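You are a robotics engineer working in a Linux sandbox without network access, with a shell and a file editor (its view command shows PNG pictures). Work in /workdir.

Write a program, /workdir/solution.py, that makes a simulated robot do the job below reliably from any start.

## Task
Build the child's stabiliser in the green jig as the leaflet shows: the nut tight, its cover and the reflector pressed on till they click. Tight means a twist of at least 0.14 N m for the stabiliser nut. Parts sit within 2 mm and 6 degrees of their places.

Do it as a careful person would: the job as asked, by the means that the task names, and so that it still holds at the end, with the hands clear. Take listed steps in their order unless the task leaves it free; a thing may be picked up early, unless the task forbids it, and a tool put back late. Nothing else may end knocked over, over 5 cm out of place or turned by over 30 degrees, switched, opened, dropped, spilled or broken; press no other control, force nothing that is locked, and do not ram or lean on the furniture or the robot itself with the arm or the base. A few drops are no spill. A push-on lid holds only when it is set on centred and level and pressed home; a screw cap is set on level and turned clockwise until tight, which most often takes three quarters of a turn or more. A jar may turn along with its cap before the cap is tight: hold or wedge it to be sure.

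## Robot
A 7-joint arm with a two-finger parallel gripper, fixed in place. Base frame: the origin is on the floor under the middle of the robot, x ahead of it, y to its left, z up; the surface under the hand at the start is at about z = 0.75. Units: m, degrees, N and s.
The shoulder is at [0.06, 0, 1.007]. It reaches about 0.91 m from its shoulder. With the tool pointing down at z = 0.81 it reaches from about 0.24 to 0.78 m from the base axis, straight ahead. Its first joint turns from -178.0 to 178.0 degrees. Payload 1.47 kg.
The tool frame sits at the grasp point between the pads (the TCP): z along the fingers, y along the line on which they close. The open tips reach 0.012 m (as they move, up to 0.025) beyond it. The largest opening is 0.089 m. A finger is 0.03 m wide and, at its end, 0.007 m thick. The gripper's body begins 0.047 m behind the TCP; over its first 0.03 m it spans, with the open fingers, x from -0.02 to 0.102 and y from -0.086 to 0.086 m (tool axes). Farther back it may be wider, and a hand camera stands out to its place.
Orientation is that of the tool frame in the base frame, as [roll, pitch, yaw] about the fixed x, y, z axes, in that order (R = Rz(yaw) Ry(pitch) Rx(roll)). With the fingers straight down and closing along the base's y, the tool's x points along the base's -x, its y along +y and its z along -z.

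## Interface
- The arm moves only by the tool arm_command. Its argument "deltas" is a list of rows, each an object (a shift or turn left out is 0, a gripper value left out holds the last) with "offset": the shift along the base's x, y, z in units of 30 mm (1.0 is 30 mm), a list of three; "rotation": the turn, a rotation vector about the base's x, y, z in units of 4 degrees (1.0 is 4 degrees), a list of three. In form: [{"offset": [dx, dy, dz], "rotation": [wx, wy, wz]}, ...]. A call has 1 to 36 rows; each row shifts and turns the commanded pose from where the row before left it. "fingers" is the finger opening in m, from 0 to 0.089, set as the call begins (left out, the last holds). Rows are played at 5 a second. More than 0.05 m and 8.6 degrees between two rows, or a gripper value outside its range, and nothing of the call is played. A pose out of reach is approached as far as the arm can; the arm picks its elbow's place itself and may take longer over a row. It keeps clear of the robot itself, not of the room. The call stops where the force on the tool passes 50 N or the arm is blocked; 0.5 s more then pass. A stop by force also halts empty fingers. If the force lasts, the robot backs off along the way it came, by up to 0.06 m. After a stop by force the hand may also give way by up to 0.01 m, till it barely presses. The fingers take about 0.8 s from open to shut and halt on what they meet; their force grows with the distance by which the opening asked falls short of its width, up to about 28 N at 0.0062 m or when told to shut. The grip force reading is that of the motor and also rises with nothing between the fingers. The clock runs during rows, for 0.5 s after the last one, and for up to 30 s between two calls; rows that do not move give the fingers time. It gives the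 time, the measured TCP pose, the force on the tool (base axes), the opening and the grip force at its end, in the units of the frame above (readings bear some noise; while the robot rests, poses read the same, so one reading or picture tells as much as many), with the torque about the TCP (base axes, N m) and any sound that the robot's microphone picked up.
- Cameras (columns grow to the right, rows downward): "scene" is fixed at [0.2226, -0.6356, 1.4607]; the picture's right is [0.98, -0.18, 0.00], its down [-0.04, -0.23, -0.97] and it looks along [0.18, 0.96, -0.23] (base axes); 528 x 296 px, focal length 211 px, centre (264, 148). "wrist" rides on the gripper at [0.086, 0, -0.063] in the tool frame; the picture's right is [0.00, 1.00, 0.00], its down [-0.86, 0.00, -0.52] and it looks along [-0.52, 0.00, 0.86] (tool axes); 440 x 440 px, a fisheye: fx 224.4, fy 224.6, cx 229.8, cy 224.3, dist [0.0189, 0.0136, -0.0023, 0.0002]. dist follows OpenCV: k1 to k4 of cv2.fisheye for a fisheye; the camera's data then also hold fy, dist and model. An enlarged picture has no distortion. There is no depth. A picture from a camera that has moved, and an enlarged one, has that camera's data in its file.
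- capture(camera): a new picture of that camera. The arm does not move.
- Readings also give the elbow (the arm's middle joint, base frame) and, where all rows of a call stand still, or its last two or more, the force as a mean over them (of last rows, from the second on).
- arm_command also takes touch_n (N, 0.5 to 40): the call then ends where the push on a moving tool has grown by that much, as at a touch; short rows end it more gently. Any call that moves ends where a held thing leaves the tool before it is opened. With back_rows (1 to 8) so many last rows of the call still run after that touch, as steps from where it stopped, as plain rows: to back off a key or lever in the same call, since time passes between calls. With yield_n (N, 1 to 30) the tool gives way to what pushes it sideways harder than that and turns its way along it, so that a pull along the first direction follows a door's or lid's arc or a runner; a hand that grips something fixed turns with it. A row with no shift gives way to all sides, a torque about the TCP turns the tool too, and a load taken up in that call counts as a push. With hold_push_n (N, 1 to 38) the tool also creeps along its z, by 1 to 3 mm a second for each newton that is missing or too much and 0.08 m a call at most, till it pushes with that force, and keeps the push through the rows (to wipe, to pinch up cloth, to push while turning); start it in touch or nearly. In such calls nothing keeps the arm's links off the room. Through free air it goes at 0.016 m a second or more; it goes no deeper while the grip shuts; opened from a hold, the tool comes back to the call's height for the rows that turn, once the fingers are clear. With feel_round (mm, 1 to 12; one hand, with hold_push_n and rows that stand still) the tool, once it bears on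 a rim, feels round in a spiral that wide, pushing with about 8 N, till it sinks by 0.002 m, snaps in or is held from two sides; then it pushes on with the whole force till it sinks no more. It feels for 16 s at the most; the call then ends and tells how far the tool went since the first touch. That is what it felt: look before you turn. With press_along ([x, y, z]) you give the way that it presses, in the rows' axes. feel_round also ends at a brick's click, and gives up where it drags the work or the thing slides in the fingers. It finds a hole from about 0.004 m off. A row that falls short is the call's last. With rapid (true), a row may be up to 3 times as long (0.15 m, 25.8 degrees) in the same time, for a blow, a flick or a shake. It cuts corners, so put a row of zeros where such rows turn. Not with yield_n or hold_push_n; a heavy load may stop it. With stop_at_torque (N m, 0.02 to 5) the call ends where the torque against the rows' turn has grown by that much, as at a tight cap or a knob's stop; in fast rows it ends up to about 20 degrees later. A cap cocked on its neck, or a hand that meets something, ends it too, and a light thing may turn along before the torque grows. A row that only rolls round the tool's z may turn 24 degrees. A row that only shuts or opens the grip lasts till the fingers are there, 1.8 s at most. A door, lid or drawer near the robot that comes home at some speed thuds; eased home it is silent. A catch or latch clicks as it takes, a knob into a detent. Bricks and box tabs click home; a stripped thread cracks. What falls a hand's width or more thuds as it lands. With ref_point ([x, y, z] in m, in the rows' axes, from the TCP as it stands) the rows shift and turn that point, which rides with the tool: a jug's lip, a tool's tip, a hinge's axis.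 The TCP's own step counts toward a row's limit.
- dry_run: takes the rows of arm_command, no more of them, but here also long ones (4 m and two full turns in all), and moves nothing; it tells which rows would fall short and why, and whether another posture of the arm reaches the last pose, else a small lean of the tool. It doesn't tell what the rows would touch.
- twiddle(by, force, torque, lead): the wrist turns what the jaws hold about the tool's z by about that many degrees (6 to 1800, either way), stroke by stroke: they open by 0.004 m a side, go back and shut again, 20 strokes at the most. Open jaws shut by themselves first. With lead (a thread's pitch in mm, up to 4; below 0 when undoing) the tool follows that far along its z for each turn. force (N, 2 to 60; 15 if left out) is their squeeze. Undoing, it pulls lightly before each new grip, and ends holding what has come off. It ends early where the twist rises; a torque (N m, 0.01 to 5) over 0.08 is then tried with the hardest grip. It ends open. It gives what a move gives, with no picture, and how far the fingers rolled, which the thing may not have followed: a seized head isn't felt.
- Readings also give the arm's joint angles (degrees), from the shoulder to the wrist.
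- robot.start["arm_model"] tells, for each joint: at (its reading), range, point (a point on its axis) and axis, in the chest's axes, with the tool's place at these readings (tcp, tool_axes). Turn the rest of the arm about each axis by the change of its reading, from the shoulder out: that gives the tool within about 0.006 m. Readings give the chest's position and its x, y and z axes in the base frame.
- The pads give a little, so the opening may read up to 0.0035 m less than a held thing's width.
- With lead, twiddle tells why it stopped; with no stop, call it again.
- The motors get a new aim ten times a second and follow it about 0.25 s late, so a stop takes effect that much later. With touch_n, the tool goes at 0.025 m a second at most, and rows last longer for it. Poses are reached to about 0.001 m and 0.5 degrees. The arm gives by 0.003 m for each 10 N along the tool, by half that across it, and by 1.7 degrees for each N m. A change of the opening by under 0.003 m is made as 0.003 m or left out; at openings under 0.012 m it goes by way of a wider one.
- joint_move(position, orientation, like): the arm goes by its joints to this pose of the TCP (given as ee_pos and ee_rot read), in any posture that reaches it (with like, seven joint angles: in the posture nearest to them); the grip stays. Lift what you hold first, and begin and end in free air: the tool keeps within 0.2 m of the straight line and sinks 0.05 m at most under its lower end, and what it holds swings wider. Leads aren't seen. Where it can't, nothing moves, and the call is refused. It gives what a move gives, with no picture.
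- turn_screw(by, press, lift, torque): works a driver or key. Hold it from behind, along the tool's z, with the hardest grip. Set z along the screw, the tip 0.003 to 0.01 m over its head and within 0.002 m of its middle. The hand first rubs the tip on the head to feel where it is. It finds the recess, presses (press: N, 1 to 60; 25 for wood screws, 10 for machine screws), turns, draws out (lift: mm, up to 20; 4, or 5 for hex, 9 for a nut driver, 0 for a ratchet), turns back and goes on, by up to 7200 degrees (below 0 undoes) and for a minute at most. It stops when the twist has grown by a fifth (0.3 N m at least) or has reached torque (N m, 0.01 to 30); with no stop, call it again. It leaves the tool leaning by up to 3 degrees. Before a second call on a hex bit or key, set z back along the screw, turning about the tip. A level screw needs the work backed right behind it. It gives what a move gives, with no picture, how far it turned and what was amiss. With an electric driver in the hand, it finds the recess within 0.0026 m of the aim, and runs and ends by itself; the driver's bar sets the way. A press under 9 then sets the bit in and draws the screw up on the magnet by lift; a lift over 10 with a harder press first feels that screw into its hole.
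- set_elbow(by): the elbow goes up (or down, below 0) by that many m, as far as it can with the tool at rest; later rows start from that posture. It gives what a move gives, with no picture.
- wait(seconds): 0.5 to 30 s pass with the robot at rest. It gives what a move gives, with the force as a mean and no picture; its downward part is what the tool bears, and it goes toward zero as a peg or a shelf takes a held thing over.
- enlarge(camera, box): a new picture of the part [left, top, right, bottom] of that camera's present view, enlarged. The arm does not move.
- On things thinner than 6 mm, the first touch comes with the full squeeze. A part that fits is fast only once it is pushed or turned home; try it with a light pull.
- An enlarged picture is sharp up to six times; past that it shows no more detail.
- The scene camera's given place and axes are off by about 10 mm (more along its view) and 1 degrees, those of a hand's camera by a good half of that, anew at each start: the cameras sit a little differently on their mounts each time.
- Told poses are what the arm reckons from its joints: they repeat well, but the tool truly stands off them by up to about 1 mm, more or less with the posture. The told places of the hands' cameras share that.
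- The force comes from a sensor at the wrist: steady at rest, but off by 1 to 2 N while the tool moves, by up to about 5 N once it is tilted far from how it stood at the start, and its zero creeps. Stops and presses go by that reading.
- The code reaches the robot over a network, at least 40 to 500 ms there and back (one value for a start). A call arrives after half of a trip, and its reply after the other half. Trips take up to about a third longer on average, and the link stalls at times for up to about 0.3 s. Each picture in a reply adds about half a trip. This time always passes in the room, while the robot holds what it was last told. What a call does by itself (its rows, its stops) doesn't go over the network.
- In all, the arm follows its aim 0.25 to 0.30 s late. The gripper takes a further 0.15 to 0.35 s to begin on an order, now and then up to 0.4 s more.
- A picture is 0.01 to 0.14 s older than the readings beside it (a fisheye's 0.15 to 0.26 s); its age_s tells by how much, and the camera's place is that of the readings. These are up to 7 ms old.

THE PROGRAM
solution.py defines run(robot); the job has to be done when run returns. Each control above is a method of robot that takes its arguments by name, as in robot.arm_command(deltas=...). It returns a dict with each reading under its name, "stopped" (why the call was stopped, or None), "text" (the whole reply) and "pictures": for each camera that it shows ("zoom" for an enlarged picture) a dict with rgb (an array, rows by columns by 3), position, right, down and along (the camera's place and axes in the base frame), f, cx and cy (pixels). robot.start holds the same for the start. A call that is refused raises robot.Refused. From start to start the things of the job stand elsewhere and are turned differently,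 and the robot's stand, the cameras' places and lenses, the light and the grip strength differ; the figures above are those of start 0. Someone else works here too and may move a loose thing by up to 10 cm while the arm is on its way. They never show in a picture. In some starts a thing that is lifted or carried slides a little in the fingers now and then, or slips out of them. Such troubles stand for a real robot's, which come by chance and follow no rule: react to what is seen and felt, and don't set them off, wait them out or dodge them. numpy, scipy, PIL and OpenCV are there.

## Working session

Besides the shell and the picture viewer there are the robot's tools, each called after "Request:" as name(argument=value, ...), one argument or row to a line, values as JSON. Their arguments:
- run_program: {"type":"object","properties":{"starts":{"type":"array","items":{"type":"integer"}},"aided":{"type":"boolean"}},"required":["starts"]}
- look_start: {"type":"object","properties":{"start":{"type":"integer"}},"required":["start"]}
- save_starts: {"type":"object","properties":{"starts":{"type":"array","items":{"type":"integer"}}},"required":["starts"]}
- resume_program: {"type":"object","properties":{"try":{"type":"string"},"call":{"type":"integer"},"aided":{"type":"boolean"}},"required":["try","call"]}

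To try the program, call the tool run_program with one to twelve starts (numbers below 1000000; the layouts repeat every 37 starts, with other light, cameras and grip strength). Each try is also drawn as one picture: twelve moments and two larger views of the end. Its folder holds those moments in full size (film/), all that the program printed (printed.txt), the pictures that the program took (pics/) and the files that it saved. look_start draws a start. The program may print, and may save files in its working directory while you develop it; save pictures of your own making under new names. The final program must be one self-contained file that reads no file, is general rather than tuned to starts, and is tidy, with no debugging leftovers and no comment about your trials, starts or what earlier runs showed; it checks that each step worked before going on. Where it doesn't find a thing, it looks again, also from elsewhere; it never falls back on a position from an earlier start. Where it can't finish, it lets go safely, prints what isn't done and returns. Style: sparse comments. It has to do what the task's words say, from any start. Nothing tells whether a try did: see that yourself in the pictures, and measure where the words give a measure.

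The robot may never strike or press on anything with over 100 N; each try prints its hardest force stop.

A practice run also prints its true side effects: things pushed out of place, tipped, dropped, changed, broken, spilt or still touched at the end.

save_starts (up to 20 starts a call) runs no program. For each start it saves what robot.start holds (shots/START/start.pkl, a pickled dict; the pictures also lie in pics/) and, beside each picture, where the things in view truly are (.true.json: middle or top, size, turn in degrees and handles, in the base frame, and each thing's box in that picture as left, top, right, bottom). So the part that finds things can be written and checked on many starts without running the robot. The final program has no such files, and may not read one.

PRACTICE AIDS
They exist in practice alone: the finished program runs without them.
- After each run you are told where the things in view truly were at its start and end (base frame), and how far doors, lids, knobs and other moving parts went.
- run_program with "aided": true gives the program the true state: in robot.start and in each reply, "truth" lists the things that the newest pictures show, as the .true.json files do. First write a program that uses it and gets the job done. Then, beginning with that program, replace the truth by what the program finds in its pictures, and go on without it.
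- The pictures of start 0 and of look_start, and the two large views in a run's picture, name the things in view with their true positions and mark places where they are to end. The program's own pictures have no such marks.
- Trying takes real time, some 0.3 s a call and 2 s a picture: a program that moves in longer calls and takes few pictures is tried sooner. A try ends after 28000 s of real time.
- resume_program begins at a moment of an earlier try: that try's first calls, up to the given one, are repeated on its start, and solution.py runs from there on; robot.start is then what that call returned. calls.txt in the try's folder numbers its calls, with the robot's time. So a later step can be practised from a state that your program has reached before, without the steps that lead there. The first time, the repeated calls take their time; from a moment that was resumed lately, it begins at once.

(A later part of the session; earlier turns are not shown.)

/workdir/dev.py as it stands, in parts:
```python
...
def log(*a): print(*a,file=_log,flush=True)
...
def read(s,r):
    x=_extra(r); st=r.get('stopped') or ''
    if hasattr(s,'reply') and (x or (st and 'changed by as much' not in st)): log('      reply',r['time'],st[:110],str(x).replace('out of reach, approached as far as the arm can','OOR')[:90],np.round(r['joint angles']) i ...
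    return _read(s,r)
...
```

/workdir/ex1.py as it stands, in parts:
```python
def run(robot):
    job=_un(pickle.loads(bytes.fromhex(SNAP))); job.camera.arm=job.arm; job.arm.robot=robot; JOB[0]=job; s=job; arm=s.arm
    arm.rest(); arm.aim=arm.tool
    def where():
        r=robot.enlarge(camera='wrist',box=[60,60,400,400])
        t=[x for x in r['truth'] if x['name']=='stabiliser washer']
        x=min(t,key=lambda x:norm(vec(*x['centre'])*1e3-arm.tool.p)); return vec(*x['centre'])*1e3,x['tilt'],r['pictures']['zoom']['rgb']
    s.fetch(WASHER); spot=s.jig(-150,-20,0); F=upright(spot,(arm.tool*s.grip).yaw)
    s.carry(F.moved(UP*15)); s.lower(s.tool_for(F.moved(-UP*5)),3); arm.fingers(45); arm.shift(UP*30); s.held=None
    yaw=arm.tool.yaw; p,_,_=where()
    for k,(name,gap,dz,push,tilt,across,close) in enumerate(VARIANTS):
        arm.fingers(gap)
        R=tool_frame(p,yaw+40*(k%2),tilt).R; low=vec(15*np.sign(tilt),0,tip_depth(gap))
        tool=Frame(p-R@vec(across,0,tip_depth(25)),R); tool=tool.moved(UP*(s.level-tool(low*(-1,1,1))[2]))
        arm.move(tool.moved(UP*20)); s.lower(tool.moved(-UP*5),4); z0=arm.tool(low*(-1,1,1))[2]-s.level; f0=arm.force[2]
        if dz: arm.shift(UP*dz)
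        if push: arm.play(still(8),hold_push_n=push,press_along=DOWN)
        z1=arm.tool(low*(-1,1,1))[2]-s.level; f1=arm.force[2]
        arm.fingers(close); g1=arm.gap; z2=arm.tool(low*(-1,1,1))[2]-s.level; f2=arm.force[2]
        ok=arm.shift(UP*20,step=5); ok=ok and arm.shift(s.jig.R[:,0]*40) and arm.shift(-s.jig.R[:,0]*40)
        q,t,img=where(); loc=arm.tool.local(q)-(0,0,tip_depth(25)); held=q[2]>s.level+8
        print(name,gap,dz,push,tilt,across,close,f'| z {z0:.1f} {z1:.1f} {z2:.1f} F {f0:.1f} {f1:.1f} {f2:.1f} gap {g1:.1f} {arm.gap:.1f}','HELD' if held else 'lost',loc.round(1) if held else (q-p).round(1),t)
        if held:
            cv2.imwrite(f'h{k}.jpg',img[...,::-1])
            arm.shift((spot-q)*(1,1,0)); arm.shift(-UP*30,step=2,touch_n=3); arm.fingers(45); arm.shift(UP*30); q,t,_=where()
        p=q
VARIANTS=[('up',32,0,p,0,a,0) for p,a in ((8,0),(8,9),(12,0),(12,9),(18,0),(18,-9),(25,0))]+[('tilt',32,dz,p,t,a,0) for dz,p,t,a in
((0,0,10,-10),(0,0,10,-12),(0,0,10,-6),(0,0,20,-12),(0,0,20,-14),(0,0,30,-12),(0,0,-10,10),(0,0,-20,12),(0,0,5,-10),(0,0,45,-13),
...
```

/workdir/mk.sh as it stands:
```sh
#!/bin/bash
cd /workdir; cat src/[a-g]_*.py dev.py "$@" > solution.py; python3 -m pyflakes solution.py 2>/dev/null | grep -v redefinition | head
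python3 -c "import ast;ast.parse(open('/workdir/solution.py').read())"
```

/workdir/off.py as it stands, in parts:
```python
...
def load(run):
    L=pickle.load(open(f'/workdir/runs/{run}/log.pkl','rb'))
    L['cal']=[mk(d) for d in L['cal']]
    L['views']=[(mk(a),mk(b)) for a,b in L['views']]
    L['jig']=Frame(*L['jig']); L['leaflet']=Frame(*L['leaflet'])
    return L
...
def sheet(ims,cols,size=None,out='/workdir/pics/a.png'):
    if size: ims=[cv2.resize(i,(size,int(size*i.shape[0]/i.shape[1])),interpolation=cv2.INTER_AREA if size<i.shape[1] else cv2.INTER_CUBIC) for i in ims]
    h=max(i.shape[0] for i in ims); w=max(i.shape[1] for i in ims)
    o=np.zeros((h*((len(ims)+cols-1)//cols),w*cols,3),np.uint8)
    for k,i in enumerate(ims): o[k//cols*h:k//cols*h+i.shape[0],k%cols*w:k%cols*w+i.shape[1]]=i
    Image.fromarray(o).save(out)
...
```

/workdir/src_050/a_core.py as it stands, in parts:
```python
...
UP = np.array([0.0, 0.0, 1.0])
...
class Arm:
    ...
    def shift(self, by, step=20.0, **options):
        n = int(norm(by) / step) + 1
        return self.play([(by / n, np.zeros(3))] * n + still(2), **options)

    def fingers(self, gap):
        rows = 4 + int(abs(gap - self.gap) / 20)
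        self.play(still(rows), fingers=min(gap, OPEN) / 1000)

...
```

Request:
resume_program(
  try="052_start63",
  call=139,
  aided=true,
)

```text
start 63: the program ran to its end; ended at 857 s after 265 calls; force stops 3, the hardest at 50 N; side effects: none; picture: runs/056_start63/film.png
truly, at the start (base frame, m): stabiliser axle bolt middle [0.416, 0.289, 0.782], turned -111.0 degrees; stabiliser washer middle [0.581, 0.177, 0.771], turned -55.0 degrees; brass wheel bush middle [0.503, 0.367, 0.767], turned -71.0 degrees; pink stabiliser wheel middle [0.236, 0.626, 0.766], turned 40.0 degrees; stabiliser washer middle [0.607, 0.14, 0.771], turned -55.0 degrees; white stabiliser leg middle [0.643, 0.205, 0.79], turned -45.0 degrees; stabiliser washer middle [0.633, 0.103, 0.771], turned -55.0 degrees; stabiliser nut middle [0.427, 0.654, 0.754], turned -3.0 degrees; black nut cover middle [0.264, 0.521, 0.759], turned 51.0 degrees; round orange reflector middle [0.468, 0.217, 0.757], turned 2.0 degrees; stabiliser leaflet middle [0.592, 0.464, 0.883], turned -45.0 degrees
truly, at the end (base frame, m): pink stabiliser wheel middle [0.424, 0.381, 0.788], turned 45.0 degrees; stabiliser washer middle [0.306, 0.474, 0.751], turned -45.0 degrees; white stabiliser leg middle [0.643, 0.205, 0.79], turned -45.0 degrees; stabiliser nut middle [0.427, 0.654, 0.754], turned -3.0 degrees; black nut cover middle [0.264, 0.521, 0.759], turned 51.0 degrees; stabiliser leaflet middle [0.592, 0.464, 0.883], turned -45.0 degrees; leg rest middle [0.639, 0.209, 0.778], turned -45.0 degrees; washer peg board middle [0.607, 0.14, 0.762], turned -55.0 degrees
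up 32 0 8 0 0 0 | z 1.1 1.0 1.3 F 0.5 7.7 7.2 gap 23.7 0.0 lost [-4.  0.  0.] 0
up 32 0 8 0 9 0 | z 0.9 0.7 3.3 F 0.1 8.0 0.0 gap 0.0 0.0 lost [-3. -2.  0.] 0
up 32 0 12 0 0 0 | z 1.3 1.1 1.7 F 0.5 12.1 10.6 gap 23.7 0.0 lost [6. 1. 0.] 0
up 32 0 12 0 9 0 | z 1.3 1.4 1.5 F 0.3 15.9 14.6 gap 23.7 0.0 lost [-3. -2.  0.] 0
up 32 0 18 0 0 0 | z 4.0 3.8 2.8 F 0.7 19.2 16.9 gap 0.0 0.0 lost [ 0. -1.  0.] 0
up 32 0 18 0 -9 0 | z 0.9 0.7 1.4 F 0.8 15.3 17.0 gap 23.7 0.0 lost [-2. -1.  0.] 0
up 32 0 25 0 0 0 | z 1.0 0.9 1.5 F 0.4 25.4 24.1 gap 23.7 13.3 lost [ 5. -3.  0.] 0
tilt 32 0 0 10 -10 0 | z 0.9 0.9 1.4 F 0.0 0.0 1.1 gap 23.7 23.7 HELD [-9.9 -0.8 -0.1] 0
tilt 32 0 0 10 -12 0 | z 1.2 1.2 1.7 F 0.3 0.3 1.2 gap 23.7 23.7 HELD [-11.5  -1.   -0.6] 1
tilt 32 0 0 10 -6 0 | z 1.1 1.1 2.9 F 0.6 0.6 3.8 gap 0.0 0.0 lost [0. 1. 0.] 0
tilt 32 0 0 20 -12 0 | z 1.1 1.1 1.5 F 0.4 0.4 1.1 gap 23.7 23.7 HELD [-10.5  -1.    0.2] 0
tilt 32 0 0 20 -14 0 | z 0.8 0.8 1.2 F 0.2 0.2 1.0 gap 23.7 23.7 HELD [-13.7  -0.9  -0.9] 0
tilt 32 0 0 30 -12 0 | z 1.1 1.1 2.7 F 0.5 0.5 0.6 gap 0.0 0.0 lost [5. 2. 0.] 0
tilt 32 0 0 -10 10 0 | z 1.0 1.0 3.0 F 0.7 0.7 3.8 gap 0.0 0.0 lost [1. 0. 0.] 0
tilt 32 0 0 -20 12 0 | z 1.1 1.1 2.7 F 0.6 0.6 3.6 gap 0.0 0.0 lost [ 1. -1.  0.] 0
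tilt 32 0 0 5 -10 0 | z 1.0 1.0 2.7 F 0.9 0.9 3.2 gap 0.0 0.0 lost [0. 0. 0.] 0
tilt 32 0 0 45 -13 0 | z 0.5 0.5 0.5 F 0.7 0.7 0.0 gap 0.0 0.0 lost [-1. 13.  0.] 0
tilt 32 0 10 10 -10 0 | z 1.1 0.7 2.9 F 0.3 9.8 3.1 gap 0.0 0.0 lost [-1.  1.  0.] 0
tilt 32 0 10 10 -12 0 | z 1.1 1.1 1.4 F 0.6 9.5 10.1 gap 24.1 23.7 HELD [-13.8  -1.1   0.2] 0
tilt 32 0 10 10 -6 0 | z 0.9 0.5 2.5 F 0.7 9.1 13.3 gap 0.0 0.0 lost [1. 2. 0.] 0
tilt 32 0 10 20 -12 0 | z 1.0 0.8 1.4 F 0.4 9.8 9.1 gap 23.7 23.7 HELD [-13.5  -1.3  -0.8] 0
tilt 32 0 10 30 -12 0 | z 0.8 0.5 1.2 F 0.3 10.4 11.7 gap 23.7 23.7 HELD [-11.7  -0.1   1. ] 0
tilt 32 0 10 -10 10 0 | z 0.9 0.8 1.4 F 0.4 10.4 9.0 gap 23.7 23.7 HELD [ 8.3 -0.1  0.1] 1
tilt 32 0 10 -20 12 0 | z 0.8 0.4 1.2 F 0.4 9.6 10.2 gap 23.7 23.7 HELD [10.3 -0.1  0.3] 0
tilt 32 0 10 5 -8 0 | z 0.9 0.8 1.3 F 0.6 9.9 9.5 gap 23.7 0.0 lost [-2.  3.  0.] 0
tilt 32 0 10 45 -13 0 | z 0.6 0.4 0.8 F 0.3 10.9 9.8 gap 24.1 24.1 HELD [-14.   -1.   -0.3] 0
```

```bash
cd /workdir && python3 - <<'P'
s=open('ex1.py').read(); s=s[:s.index('VARIANTS=[')]
s=s.replace("arm.fingers(close); g1=arm.gap;","arm.fingers(close); g1=arm.gap; name=name+' STOP'*bool(arm.reply['stopped']);")
s=s.replace("yaw+40*(k%2)","yaw-50+17*(k%5)")
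s+="""VARIANTS=[('t',g,0,p,t*sg,-a*sg,0) for g,p in ((32,10),(39,6),(32,16)) for t in (15,22,30) for a in (12,14) for sg in (1,-1)]
"""
open('ex1.py','w').write(s)
P
./mk.sh resume.py ex1.py
```

```text
(no output)
```

Request:
resume_program(
  try="052_start63",
  call=139,
  aided=true,
)

```text
start 63: the program ran to its end; ended at 979 s after 316 calls; force stops 1, the hardest at 50 N; side effects: none; picture: runs/057_start63/film.png
truly, at the start (base frame, m): stabiliser axle bolt middle [0.416, 0.289, 0.782], turned -111.0 degrees; stabiliser washer middle [0.581, 0.177, 0.771], turned -55.0 degrees; brass wheel bush middle [0.503, 0.367, 0.767], turned -71.0 degrees; pink stabiliser wheel middle [0.236, 0.626, 0.766], turned 40.0 degrees; stabiliser washer middle [0.607, 0.14, 0.771], turned -55.0 degrees; white stabiliser leg middle [0.643, 0.205, 0.79], turned -45.0 degrees; stabiliser washer middle [0.633, 0.103, 0.771], turned -55.0 degrees; stabiliser nut middle [0.427, 0.654, 0.754], turned -3.0 degrees; black nut cover middle [0.264, 0.521, 0.759], turned 51.0 degrees; round orange reflector middle [0.468, 0.217, 0.757], turned 2.0 degrees; stabiliser leaflet middle [0.592, 0.464, 0.883], turned -45.0 degrees
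truly, at the end (base frame, m): pink stabiliser wheel middle [0.424, 0.381, 0.788], turned 45.0 degrees; stabiliser washer middle [0.298, 0.476, 0.751], turned -58.0 degrees; white stabiliser leg middle [0.643, 0.205, 0.79], turned -45.0 degrees; black nut cover middle [0.264, 0.521, 0.759], turned 51.0 degrees; round orange reflector middle [0.468, 0.217, 0.757], turned 2.0 degrees; stabiliser leaflet middle [0.595, 0.467, 0.883], turned -46.0 degrees; leg rest middle [0.639, 0.209, 0.778], turned -45.0 degrees
0 0.9 1.4 F 0.2 10.9 8.4 gap 23.7 23.7 HELD [-14.9  -1.3  -0.9] 1
t 32 0 10 -22 14 0 | z 0.9 0.8 2.5 F -0.1 10.4 10.1 gap 0.0 0.0 lost [ 0. -1.  0.] 0
t 32 0 10 30 -12 0 | z 0.9 0.7 1.3 F 0.8 10.1 11.0 gap 23.7 12.6 lost [-2.  3.  0.] 0
t 32 0 10 -30 12 0 | z 1.1 0.9 2.6 F 0.7 8.7 9.3 gap 0.0 0.0 lost [2. 0. 0.] 0
t 32 0 10 30 -14 0 | z 1.5 1.3 1.9 F 0.4 10.1 9.5 gap 24.1 0.0 lost [-1.  3.  0.] 0
t 32 0 10 -30 14 0 | z 0.9 0.8 2.1 F 0.7 10.7 9.2 gap 0.0 0.0 lost [-1. -1.  0.] 0
t 39 0 6 15 -12 0 | z 1.3 1.2 2.2 F 0.3 5.7 8.0 gap 23.7 23.7 HELD [-13.3  -0.7  -0.1] 0
t 39 0 6 -15 12 0 | z 1.1 1.0 3.1 F 0.6 6.3 8.8 gap 0.0 0.0 lost [0. 0. 0.] 0
t 39 0 6 15 -14 0 | z 0.7 0.7 1.8 F 0.5 6.0 7.5 gap 24.1 23.7 HELD [-14.7  -1.1  -0.9] 1
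t 39 0 6 -15 14 0 | z 0.9 0.7 1.9 F 0.8 6.4 6.8 gap 23.7 23.7 HELD [12.5  0.2 -0.8] 1
t STOP 39 0 6 22 -12 0 | z 1.3 1.3 3.6 F -0.1 5.6 0.9 gap 0.0 0.0 lost [ 5. -1.  0.] 0
t 39 0 6 -22 12 0 | z 0.6 0.5 3.1 F 0.6 6.3 8.4 gap 0.0 0.0 lost [ 0. -2.  0.] 0
t STOP 39 0 6 22 -14 0 | z 0.8 0.7 3.0 F 0.4 6.2 2.3 gap 0.0 0.0 lost [1. 1. 0.] 0
t 39 0 6 -22 14 0 | z 0.9 0.8 2.6 F 0.3 6.1 7.0 gap 0.0 0.0 lost [ 0. -1.  0.] 0
t 39 0 6 30 -12 0 | z 1.3 1.0 2.8 F 0.1 6.1 7.6 gap 0.0 0.0 lost [-1.  2.  0.] 0
t 39 0 6 -30 12 0 | z 0.9 0.7 2.8 F 0.6 4.4 7.2 gap 0.0 0.0 lost [0. 0. 0.] 0
t STOP 39 0 6 30 -14 0 | z 1.0 0.9 2.4 F 0.4 5.9 1.5 gap 0.0 0.0 lost [-1.  1.  0.] 0
t 39 0 6 -30 14 0 | z 0.7 0.5 2.9 F 0.6 6.4 8.3 gap 0.0 0.0 lost [ 2. -1.  0.] 0
t STOP 32 0 16 15 -12 0 | z 0.9 1.0 2.5 F 0.5 18.1 2.0 gap 0.0 0.0 lost [0. 0. 0.] 0
t 32 0 16 -15 12 0 | z 1.0 0.8 1.3 F 0.5 16.9 15.4 gap 23.7 23.7 HELD [11.2 -0.4 -0.1] 1
t 32 0 16 15 -14 0 | z 1.0 1.3 2.4 F 0.2 18.0 16.8 gap 0.0 0.0 lost [-3.  1.  0.] 0
t STOP 32 0 16 -15 14 0 | z 1.1 0.9 2.8 F 0.5 16.9 0.9 gap 0.0 0.0 lost [-2.  2.  0.] 0
t 32 0 16 22 -12 0 | z 1.0 1.3 0.9 F 0.3 14.1 13.3 gap 0.0 0.0 lost [ 0. -2.  0.] 0
t 32 0 16 -22 12 0 | z 1.0 -0.1 2.3 F 0.3 17.7 16.4 gap 0.0 0.7 lost [ 2. -2.  0.] 0
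t 32 0 16 22 -14 0 | z 1.2 1.0 1.5 F 0.2 16.0 13.8 gap 23.7 0.0 lost [1. 3. 0.] 0
t 32 0 16 -22 14 0 | z 0.9 0.7 1.3 F 0.6 16.7 14.1 gap 24.1 0.0 lost [-3.  2.  0.] 0
t STOP 32 0 16 30 -12 0 | z 1.2 0.9 2.9 F 0.3 15.6 3.9 gap 0.0 0.0 lost [0. 2. 0.] 0
t 32 0 16 -30 12 0 | z 0.9 0.7 2.3 F 0.7 16.9 14.1 gap 0.0 0.0 lost [ 0. -3.  0.] 0
t 32 0 16 30 -14 0 | z 0.9 0.6 1.1 F 0.2 18.1 19.7 gap 24.1 0.0 lost [0. 0. 0.] 0
t 32 0 16 -30 14 0 | z 16.1 1.0 2.3 F -0.2 8.0 9.2 gap 0.0 0.0 lost [-2.  0.  0.] 0
```

```bash
cd /workdir && head -7 runs/057_start63/printed.txt; grep "regauge cpu" runs/053_start63/log.txt runs/054_start63/log.txt | head -3; grep -A1 "regauge washer" runs/052_start63/log.txt | grep gap | head -3; python3 - <<'P'
from off import *
ims=[np.array(Image.open(f'runs/055_start63/h{k}.jpg')) for k in (8,9,13)]
d,_,F=pickle.load(open('runs/054_start63/v018.pkl','rb')); ims.append(d['rgb'])
sheet(ims,2,600)
P
```

```text
t STOP 32 0 10 15 -12 0 | z 1.5 0.7 2.5 F 0.6 10.5 2.3 gap 0.0 0.0 lost [0. 2. 0.] 0
t 32 0 10 -15 12 0 | z 1.0 0.9 2.8 F 0.8 10.7 9.7 gap 0.0 0.0 lost [-1.  0.  0.] 0
t STOP 32 0 10 15 -14 0 | z 1.0 0.9 3.3 F 0.4 10.9 4.8 gap 0.0 0.0 lost [-1.  0.  0.] 0
t STOP 32 0 10 -15 14 0 | z 1.1 1.0 2.7 F 0.0 9.9 1.9 gap 0.0 0.0 lost [0. 1. 0.] 0
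t STOP 32 0 10 22 -12 0 | z 1.0 0.9 2.9 F 0.3 10.1 1.3 gap 0.0 0.0 lost [-3.  0.  0.] 0
t 32 0 10 -22 12 0 | z 0.9 0.8 2.6 F 0.6 10.5 10.3 gap 0.0 0.0 lost [-2.  1.  0.] 0
t 32 0 10 22 -14 0 | z 1.0 0.9 1.4 F 0.2 10.9 8.4 gap 23.7 23.7 HELD [-14.9  -1.3  -0.9] 1
runs/053_start63/log.txt:  regauge cpu 0.1 true-est [-0.4  0.6 -1. ] tilt 0 est 1 gap 25.9
runs/053_start63/log.txt:  regauge cpu 0.1 true-est [-0.1  0.2 -0.6] tilt 0 est 1 gap 25.9
runs/053_start63/log.txt:  regauge cpu 0.8 true-est [-1.   0.5 -0.3] tilt 17 est 18 gap 26.3
  regauge cpu 0.1  gap 23.7
  regauge cpu 0.1  gap 23.7
  regauge cpu 0.1  gap 23.7
```

View /workdir/pics/a.png

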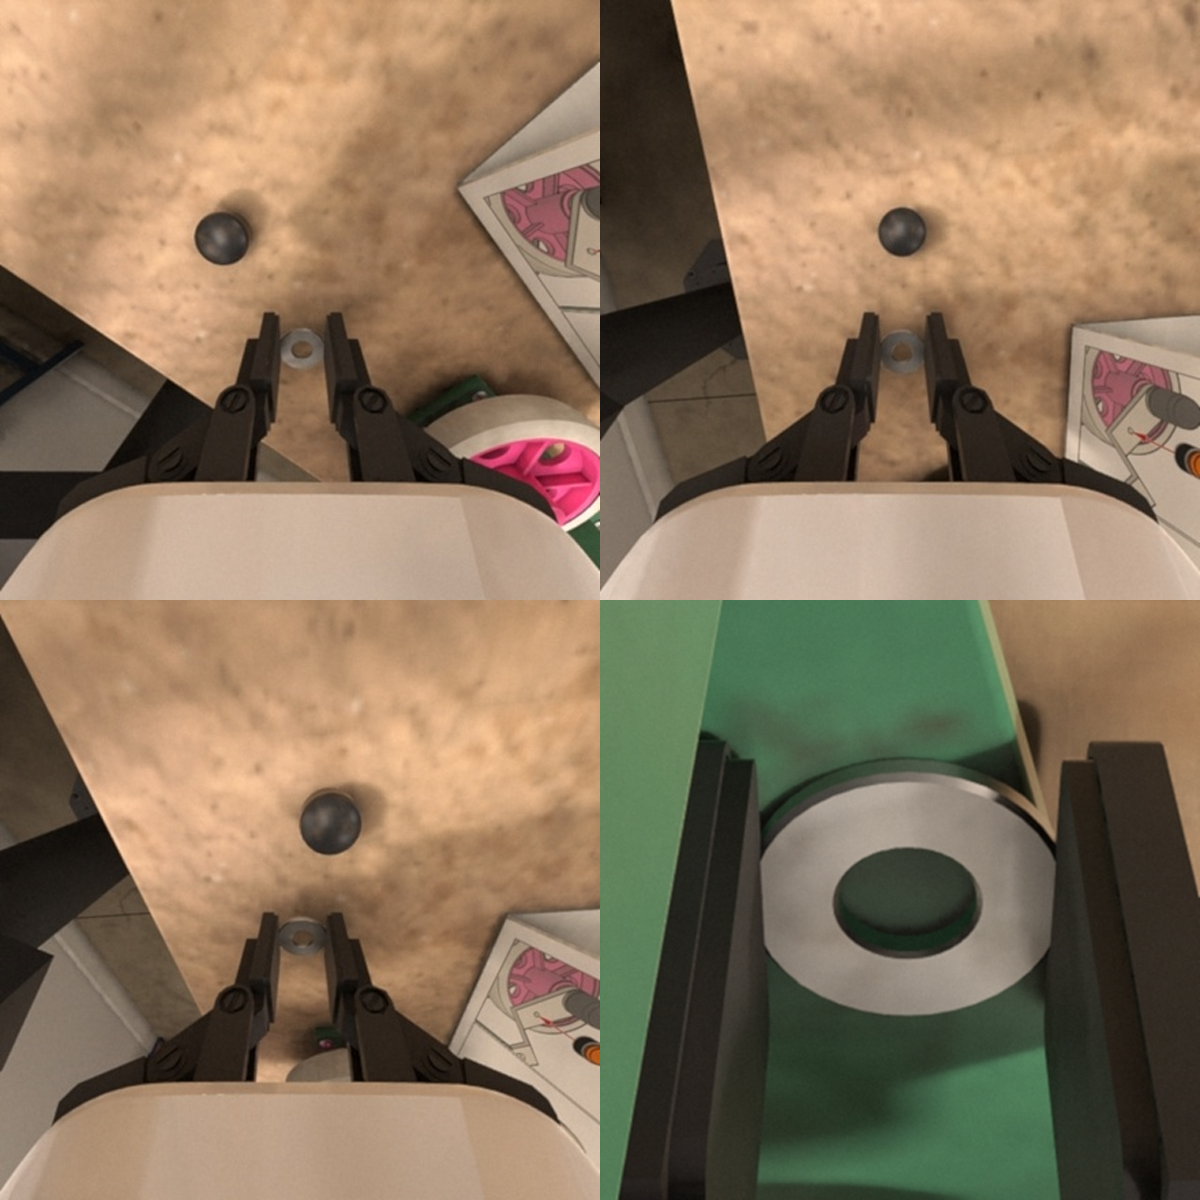

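```bash
cd /workdir && python3 - <<'P'
s=open('ex1.py').read(); s=s[:s.index('VARIANTS=[')]
s=s.replace("spot=s.jig(-150,-20,0)","spot=s.jig(-135,-60,0)").replace("yaw-50+17*(k%5)","s.jig.yaw+70+10*(k%5)")
s=s.replace("arm.fingers(close); g1=arm.gap;","[arm.fingers(c) for c in close]; g1=arm.gap; name+=' G%.0f'%arm.reply['grasp_force'];")
s=s.replace("ok=arm.shift(UP*20,step=5);","ok=arm.shift(UP*20,step=2.5);")
s=s.replace("print(name,","log(name,").replace("        p=q\n","        p=q\n        if held: pass\n")
s+="""VARIANTS=[('t',32,0,4,t,a,c) for c in ((28,24.3),(27,23.5),(26.5,22.5),(26,20),(26,0),(27,23.5,0)) for t,a in ((0,0),(0,-12),(10,-12),(15,-14),(-10,12),(60,-14))]
"""
open('ex1.py','w').write(s)
P
./mk.sh resume.py ex1.py
```

```text
(no output)
```

Request:
resume_program(
  try="052_start63",
  call=139,
  aided=true,
)

```text
start 63: the program ran to its end; ended at 1137 s after 401 calls; force stops 0; side effects: none; picture: runs/058_start63/film.png
truly, at the start (base frame, m): stabiliser axle bolt middle [0.416, 0.289, 0.782], turned -111.0 degrees; stabiliser washer middle [0.581, 0.177, 0.771], turned -55.0 degrees; brass wheel bush middle [0.503, 0.367, 0.767], turned -71.0 degrees; pink stabiliser wheel middle [0.236, 0.626, 0.766], turned 40.0 degrees; stabiliser washer middle [0.607, 0.14, 0.771], turned -55.0 degrees; white stabiliser leg middle [0.643, 0.205, 0.79], turned -45.0 degrees; stabiliser washer middle [0.633, 0.103, 0.771], turned -55.0 degrees; stabiliser nut middle [0.427, 0.654, 0.754], turned -3.0 degrees; black nut cover middle [0.264, 0.521, 0.759], turned 51.0 degrees; round orange reflector middle [0.468, 0.217, 0.757], turned 2.0 degrees; stabiliser leaflet middle [0.592, 0.464, 0.883], turned -45.0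 degrees
truly, at the end (base frame, m): stabiliser axle bolt middle [0.424, 0.382, 0.794], turned -45.0 degrees; brass wheel bush middle [0.424, 0.381, 0.788], turned 173.0 degrees; pink stabiliser wheel middle [0.424, 0.381, 0.788], turned 45.0 degrees; stabiliser washer middle [0.324, 0.416, 0.751], turned 119.0 degrees; white stabiliser leg middle [0.643, 0.205, 0.79], turned -45.0 degrees; stabiliser washer middle [0.633, 0.103, 0.771], turned -55.0 degrees; stabiliser nut middle [0.427, 0.654, 0.754], turned -3.0 degrees; black nut cover middle [0.264, 0.521, 0.759], turned 51.0 degrees; round orange reflector middle [0.468, 0.217, 0.757], turned 2.0 degrees; stabiliser leaflet middle [0.592, 0.464, 0.883], turned -45.0 degrees; washer peg board middle [0.607, 0.14, 0.762], turned -55.0 degrees; leg rest middle [0.639, 0.209, 0.778], turned -45.0 degrees
```

```bash
cd /workdir && grep "^t G" runs/058_start63/log.txt | sed 's/ 32 0 4//'
```

```text
t G6 0 0 (28, 24.3) | z 1.1 1.0 2.2 F 0.7 4.8 6.3 gap 23.3 24.4 lost [-1.  1.  0.] 0
t G0 STOP 0 -12 (28, 24.3) | z 1.2 1.2 3.5 F 0.5 2.9 0.0 gap 24.4 24.4 lost [-1.  1.  0.] 0
t G1 10 -12 (28, 24.3) | z 1.4 1.4 2.1 F 0.4 4.1 4.9 gap 23.7 22.9 lost [0. 1. 0.] 0
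t G3 15 -14 (28, 24.3) | z 1.2 1.1 1.5 F 0.8 4.1 4.3 gap 24.1 24.8 lost [-1.  1.  0.] 0
t G7 -10 12 (28, 24.3) | z 1.0 0.9 1.2 F 0.6 4.6 4.1 gap 23.7 23.7 HELD [10.1 -0.8 -0.1] 0
t G12 60 -14 (28, 24.3) | z 1.5 1.4 1.6 F 0.6 4.6 4.8 gap 23.7 23.7 HELD [-13.9   0.3   1.2] 0
t G0 STOP 0 0 (27, 23.5) | z 1.0 1.0 3.3 F 0.7 4.1 2.5 gap 19.6 23.7 lost [-1.  2.  0.] 0
t G0 STOP 0 -12 (27, 23.5) | z 1.2 1.1 3.0 F 0.7 4.1 -0.2 gap 24.1 24.1 lost [-1.  0.  0.] 0
t G2 STOP 10 -12 (27, 23.5) | z 0.7 0.7 1.5 F 0.7 4.1 1.7 gap 24.1 23.3 lost [-1.  2.  0.] 0
t G2 15 -14 (27, 23.5) | z 0.7 0.7 1.5 F 0.9 4.1 4.4 gap 24.1 22.9 lost [-1.  0.  0.] 0
t G1 -10 12 (27, 23.5) | z 1.2 1.1 1.4 F 0.8 4.2 4.6 gap 23.7 22.9 lost [-1. -1.  0.] 0
t G26 STOP 60 -14 (27, 23.5) | z 1.4 1.3 1.5 F 0.5 4.1 0.6 gap 23.7 32.9 lost [0. 2. 0.] 0
t G18 STOP 0 0 (26.5, 22.5) | z 1.3 1.2 1.7 F 1.1 2.8 1.5 gap 23.7 13.3 lost [ 2. -1.  0.] 0
t G2 STOP 0 -12 (26.5, 22.5) | z 1.3 1.2 1.6 F 0.9 5.0 0.9 gap 23.7 22.9 lost [ 2. -2.  0.] 0
t G4 STOP 10 -12 (26.5, 22.5) | z 1.4 1.3 2.0 F 0.7 4.8 3.2 gap 24.1 22.9 lost [-2.  0.  0.] 0
t G27 15 -14 (26.5, 22.5) | z 1.4 1.3 1.8 F 0.6 4.7 5.0 gap 24.1 24.1 lost [-1.  0.  0.] 0
t G0 STOP -10 12 (26.5, 22.5) | z 1.3 1.1 3.1 F 0.9 4.6 0.2 gap 22.9 22.9 lost [-1.  1.  0.] 0
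t G0 60 -14 (26.5, 22.5) | z 1.4 1.3 1.5 F 0.9 2.8 4.6 gap 21.8 21.8 lost [6. 5. 0.] 0
t G15 0 0 (26, 20) | z 1.2 1.1 2.3 F 0.4 4.5 5.3 gap 22.9 14.4 lost [1. 1. 0.] 1
t G0 STOP 0 -12 (26, 20) | z 1.3 1.2 4.0 F -0.1 4.2 0.9 gap 20.4 20.4 lost [-1.  0.  0.] 0
t G18 10 -12 (26, 20) | z 1.1 1.1 1.6 F 0.1 3.5 6.3 gap 24.1 23.7 HELD [-11.6   0.3  -0.3] 1
t G0 STOP 15 -14 (26, 20) | z 1.2 1.1 2.5 F 0.5 2.5 0.9 gap 20.4 20.0 lost [-1.  3.  0.] 0
t G1 -10 12 (26, 20) | z 1.0 1.0 2.9 F 0.3 4.7 7.1 gap 20.4 19.6 lost [-1.  0.  0.] 0
t G16 60 -14 (26, 20) | z 1.6 1.5 1.6 F 0.4 3.8 3.4 gap 23.7 23.7 HELD [-14.7  -0.5   0.5] 0
t G22 0 0 (26, 0) | z 1.3 1.2 3.2 F 0.4 4.6 7.0 gap 0.0 0.0 lost [1. 0. 0.] 0
t G23 0 -12 (26, 0) | z 1.1 1.0 1.4 F 0.3 4.2 3.8 gap 23.7 23.3 HELD [-13.1   0.   -0.5] 1
t G21 STOP 10 -12 (26, 0) | z 1.2 1.1 2.5 F 0.5 4.1 1.7 gap 0.0 0.0 lost [-1.  2.  0.] 0
t G22 STOP 15 -14 (26, 0) | z 1.0 0.9 2.0 F 0.0 2.5 1.3 gap 0.0 0.0 lost [0. 0. 0.] 0
t G22 STOP -10 12 (26, 0) | z 0.8 0.8 2.8 F 1.0 4.9 1.2 gap 0.0 0.0 lost [-2.  1.  0.] 0
t G28 60 -14 (26, 0) | z 1.3 1.3 1.5 F 0.2 3.9 3.9 gap 23.7 23.7 HELD [-13.7  -0.4   0.6] 0
t G26 0 0 (27, 23.5, 0) | z 1.2 1.2 1.6 F 0.3 4.6 4.8 gap 23.7 4.4 lost [-2.  5.  0.] 0
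t G28 0 -12 (27, 23.5, 0) | z 1.4 1.3 1.8 F 0.4 4.5 3.5 gap 23.7 23.3 HELD [-14.6  -0.2  -0.6] 0
t G22 STOP 10 -12 (27, 23.5, 0) | z 1.0 0.9 2.6 F 0.4 4.4 1.7 gap 0.0 0.0 lost [-1.  1.  0.] 0
t G22 15 -14 (27, 23.5, 0) | z 1.3 1.2 2.7 F 0.7 2.6 2.9 gap 0.0 0.0 lost [0. 2. 0.] 0
t G26 -10 12 (27, 23.5, 0) | z 1.1 1.1 1.4 F 0.4 4.5 4.0 gap 23.7 23.7 HELD [11.3 -0.3 -0.3] 1
t G24 60 -14 (27, 23.5, 0) | z 1.4 1.3 1.6 F 0.4 4.4 4.9 gap 23.7 13.7 lost [ 37. -19.   0.] 0
```

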